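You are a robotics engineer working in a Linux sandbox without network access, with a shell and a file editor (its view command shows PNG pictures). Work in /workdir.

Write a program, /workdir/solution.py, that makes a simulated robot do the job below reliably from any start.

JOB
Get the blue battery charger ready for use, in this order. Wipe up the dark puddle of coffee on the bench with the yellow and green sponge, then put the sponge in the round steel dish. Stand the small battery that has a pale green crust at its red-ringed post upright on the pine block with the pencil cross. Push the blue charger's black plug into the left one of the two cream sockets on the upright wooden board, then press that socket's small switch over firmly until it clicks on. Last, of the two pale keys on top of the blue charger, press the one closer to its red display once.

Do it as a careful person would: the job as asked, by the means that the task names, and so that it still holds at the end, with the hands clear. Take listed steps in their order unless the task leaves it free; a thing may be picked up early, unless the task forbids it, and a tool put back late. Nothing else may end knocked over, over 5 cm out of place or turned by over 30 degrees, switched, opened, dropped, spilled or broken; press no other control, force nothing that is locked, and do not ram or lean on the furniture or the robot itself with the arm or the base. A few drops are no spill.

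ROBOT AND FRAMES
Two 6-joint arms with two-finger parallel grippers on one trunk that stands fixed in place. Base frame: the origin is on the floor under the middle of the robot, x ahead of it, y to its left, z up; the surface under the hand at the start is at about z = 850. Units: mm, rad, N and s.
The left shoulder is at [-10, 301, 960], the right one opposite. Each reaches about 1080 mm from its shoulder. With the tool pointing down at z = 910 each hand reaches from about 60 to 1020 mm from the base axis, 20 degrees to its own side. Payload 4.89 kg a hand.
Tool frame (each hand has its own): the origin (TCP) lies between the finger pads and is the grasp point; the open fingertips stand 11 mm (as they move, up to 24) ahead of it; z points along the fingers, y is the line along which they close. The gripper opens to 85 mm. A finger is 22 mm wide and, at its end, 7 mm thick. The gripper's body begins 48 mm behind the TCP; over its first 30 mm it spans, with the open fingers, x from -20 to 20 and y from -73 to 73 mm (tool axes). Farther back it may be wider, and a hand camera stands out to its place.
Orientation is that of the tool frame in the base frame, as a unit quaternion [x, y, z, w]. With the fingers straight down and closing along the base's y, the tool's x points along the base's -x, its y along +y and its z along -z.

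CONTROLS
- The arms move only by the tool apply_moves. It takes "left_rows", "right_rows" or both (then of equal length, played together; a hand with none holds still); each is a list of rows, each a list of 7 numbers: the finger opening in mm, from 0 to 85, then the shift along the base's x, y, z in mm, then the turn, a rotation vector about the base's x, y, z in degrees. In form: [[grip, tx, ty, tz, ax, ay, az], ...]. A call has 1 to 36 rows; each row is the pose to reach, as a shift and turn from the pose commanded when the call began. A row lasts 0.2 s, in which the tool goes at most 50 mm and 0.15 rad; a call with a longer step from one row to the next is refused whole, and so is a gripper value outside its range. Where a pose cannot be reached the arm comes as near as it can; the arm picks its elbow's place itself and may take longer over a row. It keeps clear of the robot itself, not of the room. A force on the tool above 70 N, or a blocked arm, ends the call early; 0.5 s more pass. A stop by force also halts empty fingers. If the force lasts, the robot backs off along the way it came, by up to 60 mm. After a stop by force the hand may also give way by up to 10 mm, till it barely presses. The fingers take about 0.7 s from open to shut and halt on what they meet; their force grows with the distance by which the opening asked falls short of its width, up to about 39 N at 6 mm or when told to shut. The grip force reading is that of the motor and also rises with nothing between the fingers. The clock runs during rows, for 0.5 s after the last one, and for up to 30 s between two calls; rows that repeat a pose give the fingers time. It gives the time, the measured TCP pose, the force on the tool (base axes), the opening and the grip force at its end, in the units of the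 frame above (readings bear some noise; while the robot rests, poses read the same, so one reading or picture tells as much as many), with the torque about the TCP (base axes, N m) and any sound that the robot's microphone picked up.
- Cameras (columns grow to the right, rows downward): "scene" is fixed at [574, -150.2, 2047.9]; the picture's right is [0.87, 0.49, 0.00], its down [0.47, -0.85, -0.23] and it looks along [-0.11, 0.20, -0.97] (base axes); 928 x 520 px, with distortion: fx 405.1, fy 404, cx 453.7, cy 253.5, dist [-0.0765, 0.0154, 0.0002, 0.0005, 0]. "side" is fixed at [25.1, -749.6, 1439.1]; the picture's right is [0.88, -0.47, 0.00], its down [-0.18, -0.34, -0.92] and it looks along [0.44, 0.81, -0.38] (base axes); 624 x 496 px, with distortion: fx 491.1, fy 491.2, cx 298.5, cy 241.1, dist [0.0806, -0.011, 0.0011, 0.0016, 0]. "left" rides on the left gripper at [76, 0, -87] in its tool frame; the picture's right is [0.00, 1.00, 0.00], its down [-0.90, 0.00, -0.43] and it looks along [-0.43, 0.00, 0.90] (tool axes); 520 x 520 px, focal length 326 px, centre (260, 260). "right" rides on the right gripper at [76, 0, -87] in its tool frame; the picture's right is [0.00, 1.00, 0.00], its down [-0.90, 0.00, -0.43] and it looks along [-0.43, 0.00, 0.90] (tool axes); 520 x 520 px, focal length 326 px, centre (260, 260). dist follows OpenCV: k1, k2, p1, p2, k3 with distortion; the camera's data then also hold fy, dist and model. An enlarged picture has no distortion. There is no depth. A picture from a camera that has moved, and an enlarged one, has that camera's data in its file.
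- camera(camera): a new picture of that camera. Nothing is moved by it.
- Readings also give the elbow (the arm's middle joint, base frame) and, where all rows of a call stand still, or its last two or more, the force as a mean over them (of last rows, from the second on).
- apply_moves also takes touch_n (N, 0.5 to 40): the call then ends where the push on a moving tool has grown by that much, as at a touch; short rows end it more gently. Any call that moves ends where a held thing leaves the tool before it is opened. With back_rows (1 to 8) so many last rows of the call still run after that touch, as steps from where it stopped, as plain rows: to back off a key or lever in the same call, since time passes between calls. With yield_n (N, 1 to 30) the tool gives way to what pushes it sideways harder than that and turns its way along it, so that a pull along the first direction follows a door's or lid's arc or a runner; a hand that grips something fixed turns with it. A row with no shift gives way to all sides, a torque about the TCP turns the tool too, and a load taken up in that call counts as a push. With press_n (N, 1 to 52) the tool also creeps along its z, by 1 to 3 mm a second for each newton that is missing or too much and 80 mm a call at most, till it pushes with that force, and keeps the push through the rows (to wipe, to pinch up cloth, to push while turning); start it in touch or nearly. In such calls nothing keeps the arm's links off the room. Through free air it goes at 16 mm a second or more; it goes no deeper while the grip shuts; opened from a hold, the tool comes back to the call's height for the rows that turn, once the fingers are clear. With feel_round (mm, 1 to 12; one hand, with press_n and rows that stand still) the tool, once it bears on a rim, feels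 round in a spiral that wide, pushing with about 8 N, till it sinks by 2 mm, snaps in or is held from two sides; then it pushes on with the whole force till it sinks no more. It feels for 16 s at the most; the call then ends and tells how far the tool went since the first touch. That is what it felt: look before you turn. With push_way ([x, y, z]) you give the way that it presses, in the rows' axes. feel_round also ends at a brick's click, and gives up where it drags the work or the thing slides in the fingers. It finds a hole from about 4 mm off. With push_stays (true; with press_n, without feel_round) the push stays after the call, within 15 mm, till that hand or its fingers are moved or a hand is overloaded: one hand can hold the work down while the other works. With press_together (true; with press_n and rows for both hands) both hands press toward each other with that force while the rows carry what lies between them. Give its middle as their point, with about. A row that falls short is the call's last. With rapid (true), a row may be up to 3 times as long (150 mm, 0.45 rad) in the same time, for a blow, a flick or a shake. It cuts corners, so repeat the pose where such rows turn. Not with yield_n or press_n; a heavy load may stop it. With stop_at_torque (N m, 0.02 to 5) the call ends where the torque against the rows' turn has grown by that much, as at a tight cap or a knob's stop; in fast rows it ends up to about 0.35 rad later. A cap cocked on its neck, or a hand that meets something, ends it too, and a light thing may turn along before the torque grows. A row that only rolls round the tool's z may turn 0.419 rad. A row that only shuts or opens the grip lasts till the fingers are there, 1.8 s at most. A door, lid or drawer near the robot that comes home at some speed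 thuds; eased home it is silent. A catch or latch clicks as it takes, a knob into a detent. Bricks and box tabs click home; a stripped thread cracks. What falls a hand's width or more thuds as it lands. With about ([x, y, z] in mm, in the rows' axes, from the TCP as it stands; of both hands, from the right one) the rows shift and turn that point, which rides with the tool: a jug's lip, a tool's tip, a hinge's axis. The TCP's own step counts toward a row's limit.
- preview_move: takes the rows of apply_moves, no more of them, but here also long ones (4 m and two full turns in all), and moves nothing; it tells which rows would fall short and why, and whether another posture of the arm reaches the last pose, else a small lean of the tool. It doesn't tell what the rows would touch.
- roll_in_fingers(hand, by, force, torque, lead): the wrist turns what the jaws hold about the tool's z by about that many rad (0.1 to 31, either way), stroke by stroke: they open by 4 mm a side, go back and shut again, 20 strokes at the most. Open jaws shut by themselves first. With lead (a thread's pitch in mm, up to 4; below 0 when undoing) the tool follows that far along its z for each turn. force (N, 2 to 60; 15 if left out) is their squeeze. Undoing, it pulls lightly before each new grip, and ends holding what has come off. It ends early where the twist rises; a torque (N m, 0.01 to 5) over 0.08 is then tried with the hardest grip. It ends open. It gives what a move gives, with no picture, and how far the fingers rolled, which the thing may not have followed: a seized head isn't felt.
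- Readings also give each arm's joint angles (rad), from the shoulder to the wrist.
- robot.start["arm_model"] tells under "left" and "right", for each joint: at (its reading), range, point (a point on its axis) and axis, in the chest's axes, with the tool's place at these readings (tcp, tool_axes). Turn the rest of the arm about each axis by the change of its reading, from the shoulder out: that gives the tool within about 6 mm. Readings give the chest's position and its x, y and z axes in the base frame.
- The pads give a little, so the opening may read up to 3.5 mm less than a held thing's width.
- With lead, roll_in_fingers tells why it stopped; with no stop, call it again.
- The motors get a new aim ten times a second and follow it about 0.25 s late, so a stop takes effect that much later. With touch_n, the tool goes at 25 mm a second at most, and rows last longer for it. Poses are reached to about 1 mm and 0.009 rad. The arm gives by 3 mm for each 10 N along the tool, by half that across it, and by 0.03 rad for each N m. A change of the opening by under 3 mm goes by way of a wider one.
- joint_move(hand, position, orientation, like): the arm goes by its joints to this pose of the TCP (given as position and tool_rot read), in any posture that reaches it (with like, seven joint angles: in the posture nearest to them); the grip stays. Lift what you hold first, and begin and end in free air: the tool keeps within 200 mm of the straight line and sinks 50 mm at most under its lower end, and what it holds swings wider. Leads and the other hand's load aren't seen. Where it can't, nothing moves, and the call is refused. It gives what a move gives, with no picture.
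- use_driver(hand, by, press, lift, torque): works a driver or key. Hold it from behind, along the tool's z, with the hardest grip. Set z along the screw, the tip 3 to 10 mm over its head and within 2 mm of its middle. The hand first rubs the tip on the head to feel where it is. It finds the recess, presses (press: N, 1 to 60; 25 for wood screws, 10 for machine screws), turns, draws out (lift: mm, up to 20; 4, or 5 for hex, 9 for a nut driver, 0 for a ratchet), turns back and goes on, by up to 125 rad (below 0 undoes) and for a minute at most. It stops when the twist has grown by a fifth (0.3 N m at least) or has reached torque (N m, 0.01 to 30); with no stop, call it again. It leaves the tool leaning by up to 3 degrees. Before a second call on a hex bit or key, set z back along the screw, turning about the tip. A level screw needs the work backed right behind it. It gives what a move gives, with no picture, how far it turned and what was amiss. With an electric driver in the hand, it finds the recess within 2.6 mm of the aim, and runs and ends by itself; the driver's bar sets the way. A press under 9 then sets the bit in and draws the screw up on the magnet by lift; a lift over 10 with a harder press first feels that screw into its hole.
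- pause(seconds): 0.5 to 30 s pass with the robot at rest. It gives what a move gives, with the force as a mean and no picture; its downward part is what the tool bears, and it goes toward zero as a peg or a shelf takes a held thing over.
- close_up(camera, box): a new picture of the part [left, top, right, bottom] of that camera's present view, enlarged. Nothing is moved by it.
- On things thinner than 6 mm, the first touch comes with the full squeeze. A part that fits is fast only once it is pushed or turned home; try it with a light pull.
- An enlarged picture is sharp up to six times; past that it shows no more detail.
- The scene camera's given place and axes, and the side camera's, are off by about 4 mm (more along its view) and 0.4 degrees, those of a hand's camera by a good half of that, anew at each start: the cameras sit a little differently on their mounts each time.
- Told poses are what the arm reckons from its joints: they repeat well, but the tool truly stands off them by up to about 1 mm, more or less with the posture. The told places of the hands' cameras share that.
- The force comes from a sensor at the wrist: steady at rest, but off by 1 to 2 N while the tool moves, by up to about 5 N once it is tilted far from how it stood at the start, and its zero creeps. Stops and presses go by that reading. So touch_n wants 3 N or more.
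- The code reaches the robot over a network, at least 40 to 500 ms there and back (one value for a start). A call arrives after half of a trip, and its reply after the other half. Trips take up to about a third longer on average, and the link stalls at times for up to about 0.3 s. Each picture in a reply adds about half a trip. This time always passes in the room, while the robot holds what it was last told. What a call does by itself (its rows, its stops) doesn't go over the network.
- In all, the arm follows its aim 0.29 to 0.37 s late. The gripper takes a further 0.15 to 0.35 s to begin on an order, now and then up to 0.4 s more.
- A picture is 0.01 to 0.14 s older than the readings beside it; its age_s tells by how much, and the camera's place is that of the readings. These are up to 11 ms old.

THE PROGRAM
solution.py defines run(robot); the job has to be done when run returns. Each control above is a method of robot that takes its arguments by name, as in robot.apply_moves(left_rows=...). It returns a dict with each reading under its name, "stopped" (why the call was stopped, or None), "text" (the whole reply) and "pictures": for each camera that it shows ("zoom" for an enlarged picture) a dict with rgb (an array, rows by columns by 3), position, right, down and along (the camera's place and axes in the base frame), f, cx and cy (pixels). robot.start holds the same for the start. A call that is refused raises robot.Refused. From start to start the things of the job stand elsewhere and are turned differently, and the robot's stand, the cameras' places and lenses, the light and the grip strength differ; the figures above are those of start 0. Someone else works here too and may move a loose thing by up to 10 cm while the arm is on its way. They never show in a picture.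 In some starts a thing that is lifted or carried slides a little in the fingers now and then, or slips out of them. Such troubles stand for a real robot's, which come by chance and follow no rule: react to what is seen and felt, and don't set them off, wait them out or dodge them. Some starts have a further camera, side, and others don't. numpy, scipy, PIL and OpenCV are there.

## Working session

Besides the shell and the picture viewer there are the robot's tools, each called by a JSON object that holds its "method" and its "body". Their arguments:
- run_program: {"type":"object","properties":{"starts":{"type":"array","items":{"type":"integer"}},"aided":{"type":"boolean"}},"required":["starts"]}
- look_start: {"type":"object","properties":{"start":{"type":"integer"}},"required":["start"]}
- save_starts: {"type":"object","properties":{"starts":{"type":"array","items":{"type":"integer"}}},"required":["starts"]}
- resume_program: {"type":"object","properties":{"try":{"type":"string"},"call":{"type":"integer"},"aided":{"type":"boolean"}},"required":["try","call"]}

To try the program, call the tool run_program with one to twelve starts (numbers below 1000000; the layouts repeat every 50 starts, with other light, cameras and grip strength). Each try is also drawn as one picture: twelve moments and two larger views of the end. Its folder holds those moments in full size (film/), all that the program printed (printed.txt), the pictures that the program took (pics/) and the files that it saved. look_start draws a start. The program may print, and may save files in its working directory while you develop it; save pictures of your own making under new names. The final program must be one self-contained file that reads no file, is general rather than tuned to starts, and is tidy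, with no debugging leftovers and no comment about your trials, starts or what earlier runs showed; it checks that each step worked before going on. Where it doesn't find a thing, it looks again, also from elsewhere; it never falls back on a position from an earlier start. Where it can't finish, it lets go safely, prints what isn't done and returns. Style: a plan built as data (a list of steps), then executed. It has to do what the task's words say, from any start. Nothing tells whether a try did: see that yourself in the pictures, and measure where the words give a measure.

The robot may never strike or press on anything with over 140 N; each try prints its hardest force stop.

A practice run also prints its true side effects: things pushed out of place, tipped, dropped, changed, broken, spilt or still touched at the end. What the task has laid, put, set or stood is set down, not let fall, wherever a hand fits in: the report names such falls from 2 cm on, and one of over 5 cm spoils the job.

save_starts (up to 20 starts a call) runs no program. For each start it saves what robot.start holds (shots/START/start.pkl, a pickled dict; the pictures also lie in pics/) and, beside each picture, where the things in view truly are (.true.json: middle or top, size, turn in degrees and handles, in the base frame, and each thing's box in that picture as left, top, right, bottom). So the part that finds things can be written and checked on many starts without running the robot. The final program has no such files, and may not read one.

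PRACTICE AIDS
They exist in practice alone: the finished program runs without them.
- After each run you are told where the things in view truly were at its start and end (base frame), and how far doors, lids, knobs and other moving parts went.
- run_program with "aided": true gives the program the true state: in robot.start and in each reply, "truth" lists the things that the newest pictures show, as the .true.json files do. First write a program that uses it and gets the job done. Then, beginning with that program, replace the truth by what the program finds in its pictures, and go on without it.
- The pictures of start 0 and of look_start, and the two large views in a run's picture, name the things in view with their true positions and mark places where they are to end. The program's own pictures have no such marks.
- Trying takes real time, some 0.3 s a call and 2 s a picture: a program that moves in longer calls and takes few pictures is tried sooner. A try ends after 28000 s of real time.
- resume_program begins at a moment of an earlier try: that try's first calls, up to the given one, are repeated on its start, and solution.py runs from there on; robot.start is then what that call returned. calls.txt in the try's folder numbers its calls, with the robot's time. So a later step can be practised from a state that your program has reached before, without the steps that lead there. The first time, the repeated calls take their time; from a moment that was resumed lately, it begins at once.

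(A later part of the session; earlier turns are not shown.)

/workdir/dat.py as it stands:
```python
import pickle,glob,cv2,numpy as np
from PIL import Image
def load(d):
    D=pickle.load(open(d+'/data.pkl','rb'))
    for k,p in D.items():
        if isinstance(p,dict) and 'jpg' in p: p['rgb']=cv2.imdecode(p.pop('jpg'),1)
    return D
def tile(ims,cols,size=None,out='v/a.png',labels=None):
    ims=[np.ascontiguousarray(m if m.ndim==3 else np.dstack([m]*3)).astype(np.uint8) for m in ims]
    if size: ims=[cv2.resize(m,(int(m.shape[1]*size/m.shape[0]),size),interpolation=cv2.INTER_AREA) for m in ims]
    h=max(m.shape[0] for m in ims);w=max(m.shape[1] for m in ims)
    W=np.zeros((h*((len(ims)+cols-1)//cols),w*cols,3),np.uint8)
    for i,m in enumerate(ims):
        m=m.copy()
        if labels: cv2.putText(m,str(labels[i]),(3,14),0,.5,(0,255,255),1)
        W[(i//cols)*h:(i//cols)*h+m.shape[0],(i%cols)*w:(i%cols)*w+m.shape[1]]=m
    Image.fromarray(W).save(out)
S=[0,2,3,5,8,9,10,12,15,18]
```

{"method": "run_program", "body": {"starts": [205,212,213,215,218,219,220,224,227,232,235,236]}}

```text
start 205: the program ran to its end; ended at 411 s after 170 calls; force stops 0; side effects: none; picture: runs/028_start205/film.png
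truly, at the start (base frame, mm): sponge middle [314.0, 263.0, 866.0]; steel parts dish middle [338.0, 556.0, 871.0], turned -62.0 degrees; gate battery middle [495.0, -240.0, 897.0], turned -87.0 degrees; marked pine block middle [301.0, 17.0, 867.0], turned -16.0 degrees; blue charger plug middle [552.0, 73.0, 869.0], turned -62.0 degrees; inner bench outlet middle [648.0, -200.0, 1003.0], turned -90.0 degrees; inner bench outlet switch middle [625.0, -195.0, 1033.0], turned to 0.0 degrees (shut 0.0, open 48.0); rate key middle [781.0, 324.0, 940.0], slid to -0.0 (shut 0.0, open 2.0); outer bench outlet switch middle [625.0, -295.0, 1033.0], turned to 0.0 degrees (shut 0.0, open 48.0); cartridge fuse middle [384.0, -120.0, 857.0], turned -80.0 degrees; cartridge fuse middle [384.0, -195.0, 857.0], turned -105.0 degrees; wood chip middle [543.0, 5.0, 852.0], turned -120.0 degrees
truly, at the end (base frame, mm): sponge middle [339.0, 556.0, 880.0]; steel parts dish middle [338.0, 556.0, 871.0], turned -62.0 degrees; gate battery middle [305.0, 18.0, 932.0], turned -17.0 degrees; marked pine block middle [301.0, 17.0, 867.0], turned -16.0 degrees; blue charger plug middle [626.0, -200.0, 979.0], turned -90.0 degrees; inner bench outlet middle [648.0, -200.0, 1003.0], turned -90.0 degrees; inner bench outlet switch middle [625.0, -205.0, 1033.0], turned to 48.0 degrees (shut 0.0, open 48.0); rate key middle [781.0, 324.0, 940.0], slid to -0.0 (shut 0.0, open 2.0); spray bottle trigger middle [275.0, -623.0, 1075.0], turned to -0.0 degrees (shut 0.0, open 20.0); outer bench outlet switch middle [625.0, -295.0, 1033.0], turned to 0.0 degrees (shut 0.0, open 48.0); wire brush middle [400.0, -450.0, 870.0], turned -85.0 degrees; alarm battery middle [510.0, -450.0, 897.0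], turned -98.0 degrees; degreaser spray middle [275.0, -660.0, 985.0], turned -90.0 degrees
truly, parts that move: inner bench outlet switch turns from 0 (shut) to 48 (open) degrees: 0 at the start, 0 to 48 on the way, 48 at the end; rate key slides from 0 (shut) to 2 (open) mm: -0 at the start, -0 to -0 on the way, -0 at the end; outer bench outlet switch turns from 0 (shut) to 48 (open) degrees: 0 at the start, 0 to 0 on the way, 0 at the end; start key slides from 0 (shut) to 2 (open) mm: -0 at the start, -0 to -0 on the way, -0 at the end; blue charger black clamp lever turns from 0 (shut) to 28 (open) degrees: -0 at the start, -0 to -0 on the way, -0 at the end; blue charger red clamp lever turns from 0 (shut) to 28 (open) degrees: -0 at the start, -0 to -0 on the way, -0 at the end; drill chuck turns from 0 (shut) to 360 (open) degrees: 0 at the start, 0 to 0 on the way, 0 at the end; drill trigger slides from 0 (shut) to 7 (open) mm: -0 at the start, -0 to -0 on the way, -0 at the end
Trying to stand the battery on the block: the fingers met something on their way round the battery.
The job is done.

start 212: the program ran to its end; ended at 402 s after 176 calls; force stops 0; side effects: none; picture: runs/028_start212/film.png
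truly, at the start (base frame, mm): sponge middle [317.0, 116.0, 866.0]; steel parts dish middle [530.0, 293.0, 871.0], turned 49.0 degrees; gate battery middle [506.0, -255.0, 897.0], turned 90.0 degrees; marked pine block middle [390.0, -21.0, 867.0], turned 177.0 degrees; blue charger plug middle [559.0, -10.0, 875.0], turned -91.0 degrees; inner bench outlet middle [698.0, -300.0, 1003.0], turned -90.0 degrees; inner bench outlet switch middle [675.0, -295.0, 1033.0], turned to 0.0 degrees (shut 0.0, open 48.0); rate key middle [831.0, 224.0, 940.0], slid to -0.0 (shut 0.0, open 2.0); cartridge fuse middle [434.0, -220.0, 857.0], turned -80.0 degrees
truly, at the end (base frame, mm): sponge middle [537.0, 293.0, 880.0]; steel parts dish middle [530.0, 293.0, 871.0], turned 49.0 degrees; gate battery middle [396.0, -21.0, 932.0], turned 177.0 degrees; marked pine block middle [390.0, -21.0, 867.0], turned 177.0 degrees; blue charger plug middle [675.0, -300.0, 979.0], turned -91.0 degrees; inner bench outlet middle [698.0, -300.0, 1003.0], turned -90.0 degrees; inner bench outlet switch middle [675.0, -305.0, 1033.0], turned to 48.0 degrees (shut 0.0, open 48.0); rate key middle [831.0, 224.0, 940.0], slid to -0.0 (shut 0.0, open 2.0); outer bench outlet switch middle [675.0, -395.0, 1033.0], turned to 0.0 degrees (shut 0.0, open 48.0); cartridge fuse middle [434.0, -295.0, 857.0], turned -105.0 degrees; wire brush middle [450.0, -550.0, 870.0], turned -85.0 degrees; alarm battery middle [560.0, -550.0, 897.0], turned -98.0 degrees
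truly, parts that move: inner bench outlet switch turns from 0 (shut) to 48 (open) degrees: 0 at the start, 0 to 48 on the way, 48 at the end; rate key slides from 0 (shut) to 2 (open) mm: -0 at the start, -0 to -0 on the way, -0 at the end; outer bench outlet switch turns from 0 (shut) to 48 (open) degrees: 0 at the start, 0 to 0 on the way, 0 at the end; start key slides from 0 (shut) to 2 (open) mm: -0 at the start, -0 to -0 on the way, -0 at the end; blue charger black clamp lever turns from 0 (shut) to 28 (open) degrees: -0 at the start, -0 to -0 on the way, -0 at the end; blue charger red clamp lever turns from 0 (shut) to 28 (open) degrees: -0 at the start, -0 to -0 on the way, -0 at the end; multimeter dial turns from 0 (shut) to 180 (open) degrees: 0 at the start, 0 to 0 on the way, 0 at the end; drill trigger slides from 0 (shut) to 7 (open) mm: -0 at the start, -0 to -0 on the way, -0 at the end
The job is done.

start 213: the program ran to its end; ended at 471 s after 194 calls; force stops 0; side effects: none; picture: runs/028_start213/film.png
truly, at the start (base frame, mm): sponge middle [349.0, 92.0, 866.0]; steel parts dish middle [382.0, 508.0, 871.0], turned -66.0 degrees; gate battery middle [472.0, -233.0, 897.0], turned -78.0 degrees; marked pine block middle [288.0, -69.0, 867.0], turned 83.0 degrees; blue charger plug middle [571.0, 17.0, 871.0], turned -157.0 degrees; inner bench outlet middle [648.0, -250.0, 1003.0], turned -90.0 degrees; inner bench outlet switch middle [625.0, -245.0, 1033.0], turned to 0.0 degrees (shut 0.0, open 48.0); rate key middle [781.0, 274.0, 940.0], slid to -0.0 (shut 0.0, open 2.0); outer bench outlet switch middle [625.0, -345.0, 1033.0], turned to 0.0 degrees (shut 0.0, open 48.0); cartridge fuse middle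 [384.0, -170.0, 857.0], turned -80.0 degrees; cartridge fuse middle [384.0, -245.0, 857.0], turned -105.0 degrees
truly, at the end (base frame, mm): sponge middle [384.0, 509.0, 880.0]; steel parts dish middle [382.0, 508.0, 871.0], turned -66.0 degrees; gate battery middle [288.0, -68.0, 932.0], turned -97.0 degrees; marked pine block middle [288.0, -69.0, 867.0], turned 83.0 degrees; blue charger plug middle [626.0, -250.0, 979.0], turned -90.0 degrees; inner bench outlet middle [648.0, -250.0, 1003.0], turned -90.0 degrees; inner bench outlet switch middle [625.0, -255.0, 1033.0], turned to 48.0 degrees (shut 0.0, open 48.0); rate key middle [781.0, 274.0, 940.0], slid to -0.0 (shut 0.0, open 2.0); spray bottle trigger middle [275.0, -673.0, 1075.0], turned to -0.0 degrees (shut 0.0, open 20.0); outer bench outlet switch middle [625.0, -345.0, 1033.0], turned to 0.0 degrees (shut 0.0, open 48.0); wire brush middle [400.0, -500.0, 870.0], turned -85.0 degrees; alarm battery middle [510.0, -500.0, 897.0], turned -98.0 degrees; degreaser spray middle [275.0, -710.0, 985.0], turned -90.0 degrees; cartridge fuse middle [384.0, -245.0, 857.0], turned -105.0 degrees
truly, parts that move: inner bench outlet switch turns from 0 (shut) to 48 (open) degrees: 0 at the start, 0 to 48 on the way, 48 at the end; rate key slides from 0 (shut) to 2 (open) mm: -0 at the start, -0 to -0 on the way, -0 at the end; outer bench outlet switch turns from 0 (shut) to 48 (open) degrees: 0 at the start, 0 to 0 on the way, 0 at the end; start key slides from 0 (shut) to 2 (open) mm: -0 at the start, -0 to -0 on the way, -0 at the end; blue charger black clamp lever turns from 0 (shut) to 28 (open) degrees: -0 at the start, -0 to -0 on the way, -0 at the end; blue charger red clamp lever turns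 from 0 (shut) to 28 (open) degrees: -0 at the start, -0 to -0 on the way, -0 at the end; drill trigger slides from 0 (shut) to 7 (open) mm: -0 at the start, -0 to -0 on the way, -0 at the end; drill chuck turns from 0 (shut) to 360 (open) degrees: 0 at the start, 0 to 0 on the way, 0 at the end
Trying to push the plug into the left socket: the left hand missed the plug.
Trying to push the plug into the left socket: the left hand missed the plug.
The job is done.

start 215: the program ran to its end; ended at 412 s after 171 calls; force stops 0; side effects: none; picture: runs/028_start215/film.png
truly, at the start (base frame, mm): sponge middle [327.0, 192.0, 866.0]; steel parts dish middle [363.0, 520.0, 871.0], turned -176.0 degrees; gate battery middle [456.0, -201.0, 897.0], turned -88.0 degrees; marked pine block middle [324.0, 53.0, 867.0], turned 167.0 degrees; blue charger plug middle [531.0, 24.0, 870.0], turned -130.0 degrees; inner bench outlet middle [648.0, -200.0, 1003.0], turned -90.0 degrees; inner bench outlet switch middle [625.0, -195.0, 1033.0], turned to 0.0 degrees (shut 0.0, open 48.0); rate key middle [781.0, 324.0, 940.0], slid to -0.0 (shut 0.0, open 2.0); outer bench outlet switch middle [625.0, -295.0, 1033.0], turned to 0.0 degrees (shut 0.0, open 48.0); cartridge fuse middle [384.0, -120.0, 857.0], turned -80.0 degrees; cartridge fuse middle [384.0, -195.0, 857.0], turned -105.0 degrees; wood chip middle [547.0, -2.0, 852.0], turned -135.0 degrees
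truly, at the end (base frame, mm): sponge middle [368.0, 514.0, 880.0]; steel parts dish middle [363.0, 520.0, 871.0], turned -176.0 degrees; gate battery middle [324.0, 53.0, 932.0], turned -13.0 degrees; marked pine block middle [324.0, 53.0, 867.0], turned 167.0 degrees; blue charger plug middle [626.0, -200.0, 979.0], turned -91.0 degrees; inner bench outlet middle [648.0, -200.0, 1003.0], turned -90.0 degrees; inner bench outlet switch middle [625.0, -205.0, 1033.0], turned to 48.0 degrees (shut 0.0, open 48.0); rate key middle [781.0, 324.0, 940.0], slid to -0.0 (shut 0.0, open 2.0); spray bottle trigger middle [275.0, -623.0, 1075.0], turned to -0.0 degrees (shut 0.0, open 20.0); outer bench outlet switch middle [625.0, -295.0, 1033.0], turned to 0.0 degrees (shut 0.0, open 48.0); wire brush middle [400.0, -450.0, 870.0], turned -85.0 degrees; alarm battery middle [510.0, -450.0, 897.0], turned -98.0 degrees; degreaser spray middle [275.0, -660.0, 985.0], turned -90.0 degrees
truly, parts that move: inner bench outlet switch turns from 0 (shut) to 48 (open) degrees: 0 at the start, 0 to 48 on the way, 48 at the end; rate key slides from 0 (shut) to 2 (open) mm: -0 at the start, -0 to -0 on the way, -0 at the end; outer bench outlet switch turns from 0 (shut) to 48 (open) degrees: 0 at the start, 0 to 0 on the way, 0 at the end; spray bottle trigger turns from 0 (shut) to 20 (open) degrees: -0 at the start, -0 to -0 on the way, -0 at the end; start key slides from 0 (shut) to 2 (open) mm: -0 at the start, -0 to -0 on the way, -0 at the end; blue charger black clamp lever turns from 0 (shut) to 28 (open) degrees: -0 at the start, -0 to -0 on the way, -0 at the end; blue charger red clamp lever turns from 0 (shut) to 28 (open) degrees: -0 at the start, -0 to -0 on the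 way, -0 at the end; drill trigger slides from 0 (shut) to 7 (open) mm: -0 at the start, -0 to -0 on the way, -0 at the end
Trying to stand the battery on the block: the fingers met something on their way round the battery.
The job is done.

start 218: the program ran to its end; ended at 394 s after 168 calls; force stops 0; side effects: none; picture: runs/028_start218/film.png
truly, at the start (base frame, mm): sponge middle [387.0, 257.0, 866.0]; steel parts dish middle [365.0, 530.0, 871.0], turned -85.0 degrees; gate battery middle [493.0, -216.0, 897.0], turned 49.0 degrees; marked pine block middle [368.0, 80.0, 867.0], turned 74.0 degrees; blue charger plug middle [570.0, 78.0, 869.0], turned -51.0 degrees; inner bench outlet middle [648.0, -200.0, 1003.0], turned -90.0 degrees; inner bench outlet switch middle [625.0, -195.0, 1033.0], turned to 0.0 degrees (shut 0.0, open 48.0); rate key middle [781.0, 324.0, 940.0], slid to -0.0 (shut 0.0, open 2.0); outer bench outlet switch middle [625.0, -295.0, 1033.0], turned to 0.0 degrees (shut 0.0, open 48.0); cartridge fuse middle [384.0, -120.0, 857.0], turned -80.0 degrees
truly, at the end (base frame, mm): sponge middle [369.0, 532.0, 880.0]; steel parts dish middle [365.0, 530.0, 871.0], turned -85.0 degrees; gate battery middle [366.0, 78.0, 932.0], turned 74.0 degrees; marked pine block middle [368.0, 80.0, 867.0], turned 74.0 degrees; blue charger plug middle [626.0, -200.0, 979.0], turned -90.0 degrees; inner bench outlet middle [648.0, -200.0, 1003.0], turned -90.0 degrees; inner bench outlet switch middle [625.0, -205.0, 1033.0], turned to 48.0 degrees (shut 0.0, open 48.0); rate key middle [781.0, 324.0, 940.0], slid to -0.0 (shut 0.0, open 2.0); spray bottle trigger middle [275.0, -623.0, 1075.0], turned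 to -0.0 degrees (shut 0.0, open 20.0); outer bench outlet switch middle [625.0, -295.0, 1033.0], turned to 0.0 degrees (shut 0.0, open 48.0); wire brush middle [400.0, -450.0, 870.0], turned -85.0 degrees; alarm battery middle [510.0, -450.0, 897.0], turned -98.0 degrees; degreaser spray middle [275.0, -660.0, 985.0], turned -90.0 degrees
truly, parts that move: inner bench outlet switch turns from 0 (shut) to 48 (open) degrees: 0 at the start, 0 to 48 on the way, 48 at the end; rate key slides from 0 (shut) to 2 (open) mm: -0 at the start, -0 to -0 on the way, -0 at the end; outer bench outlet switch turns from 0 (shut) to 48 (open) degrees: 0 at the start, 0 to 0 on the way, 0 at the end; spray bottle trigger turns from 0 (shut) to 20 (open) degrees: -0 at the start, -0 to -0 on the way, -0 at the end; start key slides from 0 (shut) to 2 (open) mm: -0 at the start, -0 to -0 on the way, -0 at the end; blue charger black clamp lever turns from 0 (shut) to 28 (open) degrees: -0 at the start, -0 to -0 on the way, -0 at the end; blue charger red clamp lever turns from 0 (shut) to 28 (open) degrees: -0 at the start, -0 to -0 on the way, -0 at the end; drill trigger slides from 0 (shut) to 7 (open) mm: -0 at the start, -0 to -0 on the way, -0 at the end
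Trying to stand the battery on the block: the fingers met something on their way round the battery.
The job is done.

start 219: the program ran to its end; ended at 376 s after 156 calls; force stops 0; side effects: none; picture: runs/028_start219/film.png
truly, at the start (base frame, mm): sponge middle [380.0, 238.0, 866.0]; steel parts dish middle [348.0, 577.0, 871.0], turned -110.0 degrees; gate battery middle [495.0, -290.0, 897.0], turned -87.0 degrees; marked pine block middle [276.0, -91.0, 867.0], turned 91.0 degrees; blue charger plug middle [521.0, -104.0, 871.0], turned -67.0 degrees; inner bench outlet middle [648.0, -250.0, 1003.0], turned -90.0 degrees; inner bench outlet switch middle [625.0, -245.0, 1033.0], turned to 0.0 degrees (shut 0.0, open 48.0); rate key middle [781.0, 274.0, 940.0], slid to -0.0 (shut 0.0, open 2.0); outer bench outlet switch middle [625.0, -345.0, 1033.0], turned to 0.0 degrees (shut 0.0, open 48.0); cartridge fuse middle [384.0, -170.0, 857.0], turned -80.0 degrees
truly, at the end (base frame, mm): sponge middle [352.0, 577.0, 880.0]; steel parts dish middle [348.0, 577.0, 871.0], turned -110.0 degrees; gate battery middle [275.0, -95.0, 932.0], turned -89.0 degrees; marked pine block middle [276.0, -91.0, 867.0], turned 91.0 degrees; blue charger plug middle [625.0, -250.0, 980.0], turned -90.0 degrees; inner bench outlet middle [648.0, -250.0, 1003.0], turned -90.0 degrees; inner bench outlet switch middle [625.0, -255.0, 1033.0], turned to 48.0 degrees (shut 0.0, open 48.0); rate key middle [781.0, 274.0, 940.0], slid to -0.0 (shut 0.0, open 2.0); spray bottle trigger middle [275.0, -673.0, 1075.0], turned to -0.0 degrees (shut 0.0, open 20.0); outer bench outlet switch middle [625.0, -345.0, 1033.0], turned to 0.0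 degrees (shut 0.0, open 48.0); wire brush middle [400.0, -500.0, 870.0], turned -85.0 degrees; alarm battery middle [510.0, -500.0, 897.0], turned -98.0 degrees; degreaser spray middle [275.0, -710.0, 985.0], turned -90.0 degrees; cartridge fuse middle [384.0, -245.0, 857.0], turned -105.0 degrees
truly, parts that move: inner bench outlet switch turns from 0 (shut) to 48 (open) degrees: 0 at the start, 0 to 48 on the way, 48 at the end; rate key slides from 0 (shut) to 2 (open) mm: -0 at the start, -0 to -0 on the way, -0 at the end; outer bench outlet switch turns from 0 (shut) to 48 (open) degrees: 0 at the start, 0 to 0 on the way, 0 at the end; start key slides from 0 (shut) to 2 (open) mm: -0 at the start, -0 to -0 on the way, -0 at the end; blue charger black clamp lever turns from 0 (shut) to 28 (open) degrees: -0 at the start, -0 to -0 on the way, -0 at the end; blue charger red clamp lever turns from 0 (shut) to 28 (open) degrees: -0 at the start, -0 to -0 on the way, -0 at the end; drill chuck turns from 0 (shut) to 360 (open) degrees: 0 at the start, 0 to 0 on the way, 0 at the end; drill trigger slides from 0 (shut) to 7 (open) mm: -0 at the start, -0 to -0 on the way, -0 at the end
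The job is done.

start 220: the program ran to its end; ended at 562 s after 206 calls; force stops 0; side effects: none; picture: runs/028_start220/film.png
truly, at the start (base frame, mm): sponge middle [393.0, 155.0, 866.0]; steel parts dish middle [330.0, 564.0, 871.0], turned -37.0 degrees; gate battery middle [502.0, -271.0, 897.0], turned -10.0 degrees; marked pine block middle [455.0, -32.0, 867.0], turned 90.0 degrees; blue charger plug middle [566.0, 5.0, 873.0], turned -134.0 degrees; inner bench outlet middle [648.0, -250.0, 1003.0], turned -90.0 degrees; inner bench outlet switch middle [625.0, -245.0, 1033.0], turned to 0.0 degrees (shut 0.0, open 48.0); rate key middle [781.0, 274.0, 940.0], slid to -0.0 (shut 0.0, open 2.0); outer bench outlet switch middle [625.0, -345.0, 1033.0], turned to 0.0 degrees (shut 0.0, open 48.0); cartridge fuse middle [384.0, -170.0, 857.0], turned -80.0 degrees; cartridge fuse middle [384.0, -245.0, 857.0], turned -105.0 degrees
truly, at the end (base frame, mm): sponge middle [336.0, 567.0, 880.0]; steel parts dish middle [330.0, 564.0, 871.0], turned -37.0 degrees; gate battery middle [456.0, -32.0, 932.0], turned -91.0 degrees; marked pine block middle [455.0, -32.0, 867.0], turned 90.0 degrees; blue charger plug middle [626.0, -250.0, 979.0], turned -90.0 degrees; inner bench outlet middle [648.0, -250.0, 1003.0], turned -90.0 degrees; inner bench outlet switch middle [625.0, -255.0, 1033.0], turned to 48.0 degrees (shut 0.0, open 48.0); rate key middle [781.0, 274.0, 940.0], slid to -0.0 (shut 0.0, open 2.0); spray bottle trigger middle [275.0, -673.0, 1075.0], turned to -0.0 degrees (shut 0.0, open 20.0); outer bench outlet switch middle [625.0, -345.0, 1033.0], turned to 0.0 degrees (shut 0.0, open 48.0); wire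 brush middle [400.0, -500.0, 870.0], turned -85.0 degrees; alarm battery middle [510.0, -500.0, 897.0], turned -98.0 degrees; degreaser spray middle [275.0, -710.0, 985.0], turned -90.0 degrees; cartridge fuse middle [384.0, -245.0, 857.0], turned -105.0 degrees
truly, parts that move: inner bench outlet switch turns from 0 (shut) to 48 (open) degrees: 0 at the start, 0 to 48 on the way, 48 at the end; rate key slides from 0 (shut) to 2 (open) mm: -0 at the start, -0 to -0 on the way, -0 at the end; outer bench outlet switch turns from 0 (shut) to 48 (open) degrees: 0 at the start, 0 to 0 on the way, 0 at the end; start key slides from 0 (shut) to 2 (open) mm: -0 at the start, -0 to -0 on the way, -0 at the end; blue charger black clamp lever turns from 0 (shut) to 28 (open) degrees: -0 at the start, -0 to -0 on the way, -0 at the end; blue charger red clamp lever turns from 0 (shut) to 28 (open) degrees: -0 at the start, -0 to -0 on the way, -0 at the end; drill trigger slides from 0 (shut) to 7 (open) mm: -0 at the start, -0 to -0 on the way, -0 at the end; drill chuck turns from 0 (shut) to 360 (open) degrees: 0 at the start, 0 to 0 on the way, 0 at the end
Trying to push the plug into the left socket: the plug has turned too far in the fingers.
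The job is done.

start 224: the program ran to its end; ended at 340 s after 153 calls; force stops 0; side effects: none; picture: runs/028_start224/film.png
truly, at the start (base frame, mm): sponge middle [301.0, 174.0, 866.0]; steel parts dish middle [301.0, 501.0, 871.0], turned 91.0 degrees; gate battery middle [487.0, -257.0, 897.0], turned -120.0 degrees; marked pine block middle [346.0, -49.0, 867.0], turned -13.0 degrees; blue charger plug middle [540.0, -38.0, 870.0], turned -90.0 degrees; inner bench outlet middle [648.0, -300.0, 1003.0], turned -90.0 degrees; inner bench outlet switch middle [625.0, -295.0, 1033.0], turned to 0.0 degrees (shut 0.0, open 48.0); rate key middle [781.0, 224.0, 940.0], slid to -0.0 (shut 0.0, open 2.0); outer bench outlet switch middle [625.0, -395.0, 1033.0], turned to 0.0 degrees (shut 0.0, open 48.0); cartridge fuse middle [384.0, -220.0, 857.0], turned -80.0 degrees; cartridge fuse middle [384.0, -295.0, 857.0], turned -105.0 degrees
truly, at the end (base frame, mm): sponge middle [308.0, 500.0, 880.0]; steel parts dish middle [301.0, 501.0, 871.0], turned 91.0 degrees; gate battery middle [343.0, -49.0, 932.0], turned 167.0 degrees; marked pine block middle [346.0, -49.0, 867.0], turned -13.0 degrees; blue charger plug middle [626.0, -300.0, 979.0], turned -90.0 degrees; inner bench outlet middle [648.0, -300.0, 1003.0], turned -90.0 degrees; inner bench outlet switch middle [625.0, -305.0, 1033.0], turned to 48.0 degrees (shut 0.0, open 48.0); rate key middle [781.0, 224.0, 940.0], slid to -0.0 (shut 0.0, open 2.0); spray bottle trigger middle [275.0, -723.0, 1075.0], turned to -0.0 degrees (shut 0.0, open 20.0); outer bench outlet switch middle [625.0, -395.0, 1033.0], turned to 0.0 degrees (shut 0.0, open 48.0); alarm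 battery middle [510.0, -550.0, 897.0], turned -98.0 degrees; wire brush middle [400.0, -550.0, 870.0], turned -85.0 degrees; cartridge fuse middle [384.0, -295.0, 857.0], turned -105.0 degrees
truly, parts that move: inner bench outlet switch turns from 0 (shut) to 48 (open) degrees: 0 at the start, 0 to 48 on the way, 48 at the end; rate key slides from 0 (shut) to 2 (open) mm: -0 at the start, -0 to -0 on the way, -0 at the end; outer bench outlet switch turns from 0 (shut) to 48 (open) degrees: 0 at the start, 0 to 0 on the way, 0 at the end; start key slides from 0 (shut) to 2 (open) mm: -0 at the start, -0 to -0 on the way, -0 at the end; blue charger black clamp lever turns from 0 (shut) to 28 (open) degrees: -0 at the start, -0 to -0 on the way, -0 at the end; blue charger red clamp lever turns from 0 (shut) to 28 (open) degrees: -0 at the start, -0 to -0 on the way, -0 at the end; drill chuck turns from 0 (shut) to 360 (open) degrees: 0 at the start, 0 to 0 on the way, 0 at the end; spray bottle trigger turns from 0 (shut) to 20 (open) degrees: -0 at the start, -0 to -0 on the way, -0 at the end
The job is done.

start 227: the program ran to its end; ended at 413 s after 166 calls; force stops 0; side effects: none; picture: runs/028_start227/film.png
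truly, at the start (base frame, mm): sponge middle [435.0, 13.0, 866.0]; steel parts dish middle [426.0, 367.0, 871.0], turned 156.0 degrees; gate battery middle [505.0, -281.0, 897.0], turned -73.0 degrees; marked pine block middle [302.0, -38.0, 867.0], turned -84.0 degrees; blue charger plug middle [525.0, -105.0, 871.0], turned -84.0 degrees; inner bench outlet middle [648.0, -250.0, 1003.0], turned -90.0 degrees; inner bench outlet switch middle [625.0, -245.0, 1033.0], turned to 0.0 degrees (shut 0.0, open 48.0); rate key middle [781.0, 274.0, 940.0], slid to -0.0 (shut 0.0, open 2.0); outer bench outlet switch middle [625.0, -345.0, 1033.0], turned to 0.0 degrees (shut 0.0, open 48.0)
truly, at the end (base frame, mm): sponge middle [430.0, 369.0, 880.0]; steel parts dish middle [426.0, 367.0, 871.0], turned 156.0 degrees; gate battery middle [304.0, -38.0, 932.0], turned -84.0 degrees; marked pine block middle [302.0, -38.0, 867.0], turned -84.0 degrees; blue charger plug middle [626.0, -250.0, 979.0], turned -90.0 degrees; inner bench outlet middle [648.0, -250.0, 1003.0], turned -90.0 degrees; inner bench outlet switch middle [625.0, -255.0, 1033.0], turned to 48.0 degrees (shut 0.0, open 48.0); rate key middle [781.0, 274.0, 940.0], slid to -0.0 (shut 0.0, open 2.0); spray bottle trigger middle [275.0, -673.0, 1075.0], turned to -0.0 degrees (shut 0.0, open 20.0); outer bench outlet switch middle [625.0, -345.0, 1033.0], turned to 0.0 degrees (shut 0.0, open 48.0); wire brush middle [400.0, -500.0, 870.0], turned -85.0 degrees; alarm battery middle [510.0, -500.0, 897.0], turned -98.0 degrees; degreaser spray middle [275.0, -710.0, 985.0], turned -90.0 degrees; cartridge fuse middle [384.0, -245.0, 857.0], turned -105.0 degrees
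truly, parts that move: inner bench outlet switch turns from 0 (shut) to 48 (open) degrees: 0 at the start, 0 to 48 on the way, 48 at the end; rate key slides from 0 (shut) to 2 (open) mm: -0 at the start, -0 to -0 on the way, -0 at the end; outer bench outlet switch turns from 0 (shut) to 48 (open) degrees: 0 at the start, 0 to 0 on the way, 0 at the end; start key slides from 0 (shut) to 2 (open) mm: -0 at the start, -0 to -0 on the way, -0 at the end; blue charger black clamp lever turns from 0 (shut) to 28 (open) degrees: -0 at the start, -0 to -0 on the way, -0 at the end; spray bottle trigger turns from 0 (shut) to 20 (open) degrees: -0 at the start, -0 to -0 on the way, -0 at the end; blue charger red clamp lever turns from 0 (shut) to 28 (open) degrees: -0 at the start, -0 to -0 on the way, -0 at the end; drill trigger slides from 0 (shut) to 7 (open) mm: -0 at the start, -0 to -0 on the way, -0 at the end
The job is done.

start 232: the program ran to its end; ended at 375 s after 157 calls; force stops 0; side effects: none; picture: runs/028_start232/film.png
truly, at the start (base frame, mm): sponge middle [324.0, 104.0, 866.0]; steel parts dish middle [426.0, 328.0, 871.0], turned 119.0 degrees; gate battery middle [493.0, -256.0, 897.0], turned 36.0 degrees; marked pine block middle [415.0, -57.0, 867.0], turned -178.0 degrees; blue charger plug middle [572.0, 12.0, 875.0], turned -97.0 degrees; inner bench outlet middle [648.0, -300.0, 1003.0], turned -90.0 degrees; inner bench outlet switch middle [625.0, -295.0, 1033.0], turned to 0.0 degrees (shut 0.0, open 48.0); rate key middle [781.0, 224.0, 940.0], slid to -0.0 (shut 0.0, open 2.0); start key middle [764.0, 203.0, 940.0], slid to -0.0 (shut 0.0, open 2.0)
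truly, at the end (base frame, mm): sponge middle [430.0, 330.0, 880.0]; steel parts dish middle [426.0, 328.0, 871.0], turned 119.0 degrees; gate battery middle [413.0, -55.0, 932.0], turned 2.0 degrees; marked pine block middle [415.0, -57.0, 867.0], turned -178.0 degrees; blue charger plug middle [626.0, -300.0, 979.0], turned -90.0 degrees; inner bench outlet middle [648.0, -300.0, 1003.0], turned -90.0 degrees; inner bench outlet switch middle [625.0, -305.0, 1033.0], turned to 48.0 degrees (shut 0.0, open 48.0); rate key middle [781.0, 224.0, 940.0], slid to -0.0 (shut 0.0, open 2.0); outer bench outlet switch middle [625.0, -395.0, 1033.0], turned to 0.0 degrees (shut 0.0, open 48.0); alarm battery middle [510.0, -550.0, 897.0], turned -98.0 degrees; wire brush middle [400.0, -550.0, 870.0], turned -85.0 degrees; cartridge fuse middle [384.0, -295.0, 857.0], turned -105.0 degrees
truly, parts that move: inner bench outlet switch turns from 0 (shut) to 48 (open) degrees: 0 at the start, 0 to 48 on the way, 48 at the end; rate key slides from 0 (shut) to 2 (open) mm: -0 at the start, -0 to -0 on the way, -0 at the end; start key slides from 0 (shut) to 2 (open) mm: -0 at the start, -0 to -0 on the way, -0 at the end; outer bench outlet switch turns from 0 (shut) to 48 (open) degrees: 0 at the start, 0 to 0 on the way, 0 at the end; blue charger black clamp lever turns from 0 (shut) to 28 (open) degrees: -0 at the start, -0 to -0 on the way, -0 at the end; blue charger red clamp lever turns from 0 (shut) to 28 (open) degrees: -0 at the start, -0 to -0 on the way, -0 at the end; multimeter dial turns from 0 (shut) to 180 (open) degrees: 0 at the start, 0 to 0 on the way, 0 at the end
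The job is done.

start 235: the program ran to its end; ended at 457 s after 196 calls; force stops 0; side effects: none; picture: runs/028_start235/film.png
truly, at the start (base frame, mm): sponge middle [371.0, 232.0, 866.0]; steel parts dish middle [335.0, 429.0, 871.0], turned 148.0 degrees; gate battery middle [471.0, -217.0, 897.0], turned 86.0 degrees; marked pine block middle [379.0, 68.0, 867.0], turned -80.0 degrees; blue charger plug middle [521.0, 46.0, 871.0], turned 93.0 degrees; inner bench outlet middle [648.0, -200.0, 1003.0], turned -90.0 degrees; inner bench outlet switch middle [625.0, -195.0, 1033.0], turned to 0.0 degrees (shut 0.0, open 48.0); rate key middle [781.0, 324.0, 940.0], slid to -0.0 (shut 0.0, open 2.0); outer bench outlet switch middle [625.0, -295.0, 1033.0], turned to 0.0 degrees (shut 0.0, open 48.0)
truly, at the end (base frame, mm): sponge middle [333.0, 427.0, 880.0]; steel parts dish middle [335.0, 429.0, 871.0], turned 148.0 degrees; gate battery middle [379.0, 65.0, 932.0], turned 98.0 degrees; marked pine block middle [379.0, 68.0, 867.0], turned -80.0 degrees; blue charger plug middle [626.0, -200.0, 979.0], turned -90.0 degrees; inner bench outlet middle [648.0, -200.0, 1003.0], turned -90.0 degrees; inner bench outlet switch middle [625.0, -205.0, 1033.0], turned to 48.0 degrees (shut 0.0, open 48.0); rate key middle [781.0, 324.0, 940.0], slid to -0.0 (shut 0.0, open 2.0); spray bottle trigger middle [275.0, -623.0, 1075.0], turned to -0.0 degrees (shut 0.0, open 20.0); outer bench outlet switch middle [625.0, -295.0, 1033.0], turned to 0.0 degrees (shut 0.0, open 48.0); wire brush middle [400.0, -450.0, 870.0], turned -85.0 degrees; alarm battery middle [510.0, -450.0, 897.0], turned -98.0 degrees; degreaser spray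 middle [275.0, -660.0, 985.0], turned -90.0 degrees
truly, parts that move: inner bench outlet switch turns from 0 (shut) to 48 (open) degrees: 0 at the start, 0 to 48 on the way, 48 at the end; rate key slides from 0 (shut) to 2 (open) mm: -0 at the start, -0 to -0 on the way, -0 at the end; outer bench outlet switch turns from 0 (shut) to 48 (open) degrees: 0 at the start, 0 to 0 on the way, 0 at the end; spray bottle trigger turns from 0 (shut) to 20 (open) degrees: -0 at the start, -0 to -0 on the way, -0 at the end; start key slides from 0 (shut) to 2 (open) mm: -0 at the start, -0 to -0 on the way, -0 at the end; blue charger black clamp lever turns from 0 (shut) to 28 (open) degrees: -0 at the start, -0 to -0 on the way, -0 at the end; blue charger red clamp lever turns from 0 (shut) to 28 (open) degrees: -0 at the start, -0 to -0 on the way, -0 at the end; drill trigger slides from 0 (shut) to 7 (open) mm: -0 at the start, -0 to -0 on the way, -0 at the end
Trying to push the plug into the left socket: the plug has turned too far in the fingers.
The job is done.

start 236: the program ran to its end; ended at 370 s after 162 calls; force stops 0; side effects: none; picture: runs/028_start236/film.png
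truly, at the start (base frame, mm): sponge middle [462.0, -13.0, 866.0]; steel parts dish middle [418.0, 408.0, 871.0], turned -50.0 degrees; gate battery middle [472.0, -197.0, 897.0], turned -97.0 degrees; marked pine block middle [327.0, 33.0, 867.0], turned -85.0 degrees; blue charger plug middle [579.0, 7.0, 872.0], turned -40.0 degrees; inner bench outlet middle [648.0, -250.0, 1003.0], turned -90.0 degrees; inner bench outlet switch middle [625.0, -245.0, 1033.0], turned to 0.0 degrees (shut 0.0, open 48.0); rate key middle [781.0, 274.0, 940.0], slid to -0.0 (shut 0.0, open 2.0); outer bench outlet switch middle [625.0, -345.0, 1033.0], turned to 0.0 degrees (shut 0.0, open 48.0); cartridge fuse middle [384.0, -170.0, 857.0], turned -80.0 degrees; cartridge fuse middle [384.0, -245.0, 857.0], turned -105.0 degrees
truly, at the end (base frame, mm): sponge middle [422.0, 411.0, 880.0]; steel parts dish middle [418.0, 408.0, 871.0], turned -50.0 degrees; gate battery middle [331.0, 29.0, 932.0], turned -85.0 degrees; marked pine block middle [327.0, 33.0, 867.0], turned -85.0 degrees; blue charger plug middle [626.0, -250.0, 979.0], turned -90.0 degrees; inner bench outlet middle [648.0, -250.0, 1003.0], turned -90.0 degrees; inner bench outlet switch middle [625.0, -255.0, 1033.0], turned to 48.0 degrees (shut 0.0, open 48.0); rate key middle [781.0, 274.0, 940.0], slid to -0.0 (shut 0.0, open 2.0); outer bench outlet switch middle [625.0, -345.0, 1033.0], turned to 0.0 degrees (shut 0.0, open 48.0); wire brush middle [400.0, -500.0, 870.0], turned -85.0 degrees; alarm battery middle [510.0, -500.0, 897.0], turned -98.0 degrees; degreaser spray middle [275.0, -710.0, 985.0], turned -90.0 degrees; cartridge fuse middle [384.0, -245.0, 857.0], turned -105.0 degrees
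truly, parts that move: inner bench outlet switch turns from 0 (shut) to 48 (open) degrees: 0 at the start, 0 to 48 on the way, 48 at the end; rate key slides from 0 (shut) to 2 (open) mm: -0 at the start, -0 to -0 on the way, -0 at the end; outer bench outlet switch turns from 0 (shut) to 48 (open) degrees: 0 at the start, 0 to 0 on the way, 0 at the end; start key slides from 0 (shut) to 2 (open) mm: -0 at the start, -0 to -0 on the way, -0 at the end; blue charger black clamp lever turns from 0 (shut) to 28 (open) degrees: -0 at the start, -0 to -0 on the way, -0 at the end; spray bottle trigger turns from 0 (shut) to 20 (open) degrees: -0 at the start, -0 to -0 on the way, -0 at the end; blue charger red clamp lever turns from 0 (shut) to 28 (open) degrees: -0 at the start, -0 to -0 on the way, -0 at the end; multimeter dial turns from 0 (shut) to 180 (open) degrees: 0 at the start, 0 to 0 on the way, 0 at the end
The job is done.
```

```bash
cd /workdir && for r in 205 215 218; do echo == $r; grep -B9 -A12 "met something" runs/028_start$r/log.txt | grep -v "^ *#\|pic" | cut -c1-150 | sed 's/ T\[[^]]*\]//' | sed -n '3,18p'; done; for r in 220 235; do echo == $r; grep "fit\|AIM\|DEPTH\|WINDING\|Trying\|STATE" runs/028_start$r/log.txt | sed -n '5,40p' | sed 's/\[[^]]*\] \[/[/; s/ off.*//' | cut -c1-130; done
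```

```text
== 205
45 t105.0 r [495.7, -239.5, 1029.0] F[0.6, -1.0, 1.1] o85.1/0.0  set_grip < reach_round < take_battery < stand_battery  
46 t106.5 r [494.1, -237.2, 979.9] F[-0.2, 0.0, 0.7] o85.1/0.0  reach_round < take_battery < stand_battery  
47 t108.0 r [494.1, -237.2, 973.6] F[1.6, 0.7, 2.1] o85.1/0.4 {'touch_n': 7.0} feel < reach_round < take_battery < stand_battery 
48 t110.1 r [494.6, -237.7, 1029.0] F[0.9, 0.3, 0.9] o85.1/0.0  reach_round < take_battery < stand_battery  
49 t111.8 r [494.6, -237.7, 1029.0] F[0.7, 0.0, 0.7] o85.1/0.0 {'seconds': 1.0} recover  
50 t113.2 l [360.5, 440.5, 1259.9] F[-0.1, 0.5, -0.1] o85.1/0.1  set_grip < recover  
51 t114.7 r [494.6, -237.7, 1029.0] F[1.0, -0.1, 1.0] o85.1/0.1  set_grip < recover  
52 t119.0 r [301.2, 17.7, 1094.5] F[0.9, -0.8, 0.7] o85.1/0.2  travel_to_any < locate < stand_battery  
54 t123.6 r [495.1, -237.5, 1154.2] F[-0.2, -0.4, 0.8] o85.1/0.1  travel_to_any < locate < reach_round < take_battery < stand_bat
56 t126.2 r [450.8, -282.4, 1154.1] F[0.7, -0.4, 0.6] o85.1/0.1  travel_to_any < locate < reach_round < take_battery < stand_batter
58 t131.4 r [448.9, -282.6, 1029.3] F[0.4, -0.7, 1.2] o85.1/0.1  reach_round < take_battery < stand_battery  
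60 t133.9 r [448.8, -282.6, 1029.3] F[0.1, -0.5, 1.4] o85.1/0.0  set_grip < reach_round < take_battery < stand_battery  
== 215
45 t106.0 r [455.8, -201.7, 1029.2] F[-0.2, -0.1, -0.3] o85.3/0.1  set_grip < reach_round < take_battery < stand_battery  
46 t107.5 r [456.2, -201.6, 979.5] F[0.2, 0.3, -0.6] o85.3/0.1  reach_round < take_battery < stand_battery  
47 t110.0 r [456.8, -201.4, 954.9] F[-1.2, 0.2, -0.1] o85.3/0.2 {'touch_n': 7.0} feel < reach_round < take_battery < stand_batt
48 t112.0 r [455.3, -202.1, 1027.9] F[0.1, -0.8, -1.3] o85.3/0.0  reach_round < take_battery < stand_battery  
49 t113.7 r [455.3, -202.1, 1027.9] F[0.3, -0.8, -1.1] o85.3/0.1 {'seconds': 1.0} recover  
50 t115.1 l [360.4, 440.2, 1259.8] F[0.0, 0.0, -0.1] o85.3/0.0  set_grip < recover  
51 t116.6 r [455.3, -202.1, 1027.9] F[0.3, -0.9, -0.9] o85.3/0.0  set_grip < recover  
52 t120.9 r [324.5, 53.2, 1095.0] F[-0.2, -0.6, -0.2] o85.3/0.1  travel_to_any < locate < stand_battery  
54 t125.3 r [456.4, -201.3, 1154.3] F[0.1, -0.2, -0.9] o85.3/0.1  travel_to_any < locate < reach_round < take_battery < stand_batt
56 t127.7 r [526.0, -213.1, 1153.6] F[0.6, -0.7, -0.9] o85.3/0.1  travel_to_any < locate < reach_round < take_battery < stand_batter
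58 t133.1 r [526.9, -212.6, 1029.2] F[0.2, 0.2, -0.5] o85.3/0.0  reach_round < take_battery < stand_battery  
60 t135.6 r [526.9, -212.6, 1029.1] F[-0.6, -0.1, -0.4] o85.3/0.1  set_grip < reach_round < take_battery < stand_battery  
== 218
45 t104.0 r [492.7, -215.7, 1028.7] F[-0.8, 1.2, 0.3] o85.2/0.1  set_grip < reach_round < take_battery < stand_battery  
46 t105.4 r [493.3, -216.3, 980.3] F[-1.0, 0.4, -0.3] o85.2/0.1  reach_round < take_battery < stand_battery  
47 t107.8 r [493.8, -216.1, 954.4] F[-0.3, 1.2, 0.7] o85.2/0.1 {'touch_n': 7.0} feel < reach_round < take_battery < stand_batte
48 t109.8 r [493.0, -216.4, 1028.5] F[-0.7, 0.5, -0.9] o85.2/0.1  reach_round < take_battery < stand_battery  
49 t111.5 r [493.1, -216.4, 1028.4] F[-0.5, 0.5, -0.9] o85.2/0.0 {'seconds': 1.0} recover  
50 t112.9 l [359.9, 440.2, 1260.0] F[-0.7, 0.5, 1.0] o85.2/0.0  set_grip < recover  
51 t114.3 r [493.1, -216.4, 1028.4] F[-0.3, 0.5, -0.7] o85.2/0.1  set_grip < recover  
52 t117.5 r [366.9, 79.4, 1095.3] F[0.1, 0.4, 0.4] o85.2/0.0  travel_to_any < locate < stand_battery  
54 t122.2 r [493.8, -216.2, 1154.2] F[-0.6, 0.9, -0.8] o85.2/0.0  travel_to_any < locate < reach_round < take_battery < stand_b
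56 t124.5 r [549.0, -261.7, 1153.6] F[0.1, 0.5, -0.1] o85.2/0.0  travel_to_any < locate < reach_round < take_battery < stand_ba
58 t128.8 r [549.8, -262.7, 1028.9] F[0.0, 0.5, -0.3] o85.2/0.1  reach_round < take_battery < stand_battery  
60 t131.4 r [549.8, -262.7, 1028.9] F[-0.4, 0.6, 0.1] o85.2/0.1  set_grip < reach_round < take_battery < stand_battery  
== 220
   # STATE plug_in call 62 t 159.2
   # STATE take_plug call 67 t 167.6
   # fit 0.76 [568.93   6.72 866.88] z [-0.52  0.67 -0.53] x [-0.52  0.24  0.82] vs first guess 171.76 [-14.57  11.56 -11.95]
   # WINDING -205.32
   # STATE hand_over call 83 t 217.1
   # WINDING -205.32
   # fit 0.67 [ 561.65   40.21 1055.92] z [-0.27  0.63 -0.73] x [-0.94  0.    0.35] vs first guess 1.15 [ 0.44 -0.26 -1.08]
   # WINDING -191.49
   # WINDING -191.14
   # STATE insert_plug call 100 t 268.2
   # fit 0.66 [ 585.79 -249.21  985.28] z [ 1.   -0.03  0.  ] x [ 0.    0.01 -1.  ] vs first guess 1.58 [ 1.23  0.62 -1.54]
   # AIM [ 631.37 -249.86  985.51]
   # WINDING -116.85
   # Trying to push the plug into the left socket: the plug has turned too far in the fingers.
   # STATE take_plug call 121 t 335.2
   # fit 0.69 [558.28  15.12 866.59] z [ 0.7   0.52 -0.49] x [ 0.39 -0.85 -0.34] vs first guess 123.2 [  6.64   6.95 -14.41]
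   # WINDING -65.46
   # STATE hand_over call 137 t 382.7
   # WINDING -65.56
   # fit 0.64 [ 548.43  -16.07 1010.89] z [-0.32 -0.34 -0.88] x [-0.02  0.94 -0.35] vs first guess 1.42 [ 2.46 -1.05 -1.12]
   # WINDING -265.14
   # WINDING -265.14
   # STATE insert_plug call 154 t 433.3
   # fit 0.72 [ 588.57 -249.83  986.41] z [ 1.   -0.   -0.03] x [-0.03 -0.01 -1.  ] vs first guess 2.01 [ 4.24  0.28 -0.97]
   # AIM [ 634.01 -249.58  985.46]
   # fit 0.73 [ 612.2  -249.38  985.08] z [ 1.    0.   -0.01] x [-0.01  0.   -1.  ] vs first guess 0.24 [0.27 0.24 0.2 ]
   # DEPTH True
   # WINDING -166.29
   # STATE switch_on call 181 t 496.1
   # STATE press_key call 191 t 521.2
   # STATE see_all_holds call 199 t 541.6
   # STATE clear_hands call 205 t 555.7
== 235
   # STATE plug_in call 63 t 152.0
   # STATE take_plug call 68 t 160.0
   # fit 0.8 [515.98  45.48 867.23] z [ 0.04 -0.01 -1.  ] x [1.   0.05 0.04] vs first guess 179.27 [  3.96  -0.39 -22.74]
   # WINDING 3.14
   # STATE hand_over call 84 t 202.6
   # WINDING 3.72
   # fit 0.64 [ 545.3    36.35 1012.01] z [-0.03 -0.39 -0.92] x [ 0.01  0.92 -0.39] vs first guess 3.5 [-0.24  2.23  1.61]
   # WINDING 93.26
   # WINDING 93.39
   # STATE insert_plug call 100 t 240.5
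   # fit 0.72 [ 585.18 -199.8   986.79] z [ 1.   -0.01 -0.01] x [-0.01 -0.   -1.  ] vs first guess 0.81 [-0.14 -0.11  1.06]
   # AIM [ 629.9  -199.96  986.02]
   # WINDING 38.8
   # Trying to push the plug into the left socket: the plug has turned too far in the fingers.
   # STATE take_plug call 119 t 286.6
   # fit 0.81 [560.64  71.62 868.32] z [ 0.05 -0.01 -1.  ] x [ 0.99 -0.12  0.05] vs first guess 179.96 [  0.8   -0.78 -23.35]
   # WINDING -6.9
   # STATE insert_plug call 134 t 318.6
   # fit 0.72 [ 585.24 -200.3   986.27] z [ 1.   -0.02  0.08] x [ 0.08  0.02 -1.  ] vs first guess 4.6 [ 0.73 -0.83  0.38]
   # fit 0.7 [ 584.51 -200.08  985.41] z [ 1.    0.01 -0.01] x [-0.01  0.02 -1.  ] vs first guess 1.26 [ 0.2   0.08 -0.02]
   # AIM [ 629.01 -200.31  985.84]
   # fit 0.71 [ 607.29 -200.42  986.65] z [ 1.   -0.01  0.01] x [ 0.01 -0.01 -1.  ] vs first guess 1.09 [-0.22  0.03  0.27]
   # DEPTH True
   # WINDING 186.08
   # STATE switch_on call 171 t 395.5
   # STATE press_key call 181 t 419.2
   # STATE see_all_holds call 189 t 438.1
   # STATE clear_hands call 195 t 450.2
```

```bash
cd /workdir && cat lib.py; grep -A22 "STATE insert_plug call 100" runs/028_start235/log.txt | cut -c1-170 | sed 's/ T\[[^]]*\]//'
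```

```text
import glob,time,pickle
exec(''.join(open(f).read() for f in sorted(glob.glob('/workdir/src/*.py'))))
from dat import load,tile,S
def V(p): return View(p,p['err'])
def ks(D,pat):
    import re
    return [k for k in D if isinstance(k,int) and re.search(pat,D[k]['who'])]
def TR(p): return {t['name']:t for t in p['truth']}
def tool(p,h): return Pose(*p['tool'][h][:2])
def thaw(o):
    if isinstance(o,tuple) and len(o)==3 and isinstance(o[0],str) and o[0]=='POSE': return Pose(o[1],o[2])
    if isinstance(o,dict): return {k:thaw(v) for k,v in o.items()}
    if isinstance(o,(list,tuple)): return type(o)(thaw(v) for v in o)
    return o
class Rob: pass
def put(J,h,P,opening=85.):
    J.rig.now=dict(J.rig.now); J.rig.now[h+'_position']=P.p; J.rig.now[h+'_tool_rot']=Rotation.from_matrix(P.R).as_quat(); J.rig.now[h+'_opening']=opening
def job_at(run,tag,nth=0):
    SS=pickle.load(open(f'runs/{run}/states.pkl','rb')); c,(t,blob)=[(c,v) for c,v in SS.items() if v[0]==tag][nth]; st=pickle.loads(blob)
    r=Rob(); r.start=pickle.load(open('shots/0/start.pkl','rb')); J=Job(r)
    for h in HANDS: J.rig.arms[h].__dict__.update(st['arms'][h]); put(J,h,REST[h])
    d=thaw(st['job']); J.known.update(d.pop('known')); J.load.update(d.pop('load')); J.__dict__.update(d); J.rig.camera_error=st['err']
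    return J
   # STATE insert_plug call 100 t 240.5
101 t246.6 r [566.8, -200.3, 999.7] F[0.1, -0.8, 0.7] o36.7/38.5  line_up < insert_plug < plug_in  
102 t250.8 l [458.9, -65.6, 1076.0] F[-2.4, 0.2, -0.9] o85.1/0.1  travel_to_any < view_along < measure_held_plug < line_up < insert_plug  
103 pic left close_picture < view_along < measure_held_plug < line_up < insert_plug
104 t253.1 l [527.0, -84.7, 1032.0] F[-3.3, -0.6, -0.4] o85.1/0.1  travel_to_any < view_along < measure_held_plug < line_up < insert_plug  
105 pic left close_picture < view_along < measure_held_plug < line_up < insert_plug
106 t255.8 l [593.5, -77.2, 1054.7] F[-2.0, -0.4, 0.5] o85.1/0.1  travel_to_any < view_along < measure_held_plug < line_up < insert_plug  
107 pic left close_picture < view_along < measure_held_plug < line_up < insert_plug
108 pic right close_picture < measure_held_plug < line_up < insert_plug < plug_in
   # fit 0.72 [0.67 0.87 0.73] [ 585.18 -199.8   986.79] z [ 1.   -0.01 -0.01] x [-0.01 -0.   -1.  ] vs first guess 0.81 [-0.14 -0.11  1.06] off [0.78 0.35 0.12 0.16]
   # AIM [ 629.9  -199.96  986.02]
109 t259.4 r [542.4, -200.6, 999.3] F[0.7, -0.8, 0.9] o36.7/38.6  close_in < line_up < insert_plug < plug_in  
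110 t264.1 l [360.1, 439.3, 1259.7] F[-0.1, 0.7, 0.6] o85.1/0.1  park < put_back < start_over < line_up < insert_plug < plug_in  
111 t270.2 r [566.6, 69.1, 933.9] F[0.4, -1.5, 1.4] o36.7/38.8  travel_to_any < put_back < start_over < line_up < insert_plug < plug_i  
112 t273.7 r [566.2, 69.0, 892.2] F[-0.6, -1.0, 2.7] o36.7/38.6 {'touch_n': 4.0} feel < set_down < put_back < start_over < line_up < insert_plug < plu
   # WINDING 38.8
113 t275.7 r [567.1, 68.8, 891.7] F[0.8, -1.3, 1.7] o64.4/0.1  set_grip < release < release < set_down < put_back < start_over < line  
114 t278.1 r [527.2, 46.6, 970.1] F[0.5, -1.1, 1.4] o64.7/0.0  set_down < put_back < start_over < line_up < insert_plug < plug_in  
115 t279.9 r [527.3, 46.7, 970.1] F[0.8, -1.4, 1.1] o85.1/0.2  set_grip < set_down < put_back < start_over < line_up < insert_plug <   
   # Trying to push the plug into the left socket: the plug has turned too far in the fingers.
116 t281.6 r [527.3, 46.7, 970.0] F[0.7, -1.2, 1.4] o85.1/0.0 {'seconds': 1.0} recover  
117 t283.0 l [360.2, 439.4, 1259.7] F[-0.6, 0.1, -0.1] o85.1/0.0  set_grip < recover  
118 t285.2 r [496.7, 30.0, 1030.1] F[0.8, -1.6, 1.5] o85.1/0.0  recover  
```

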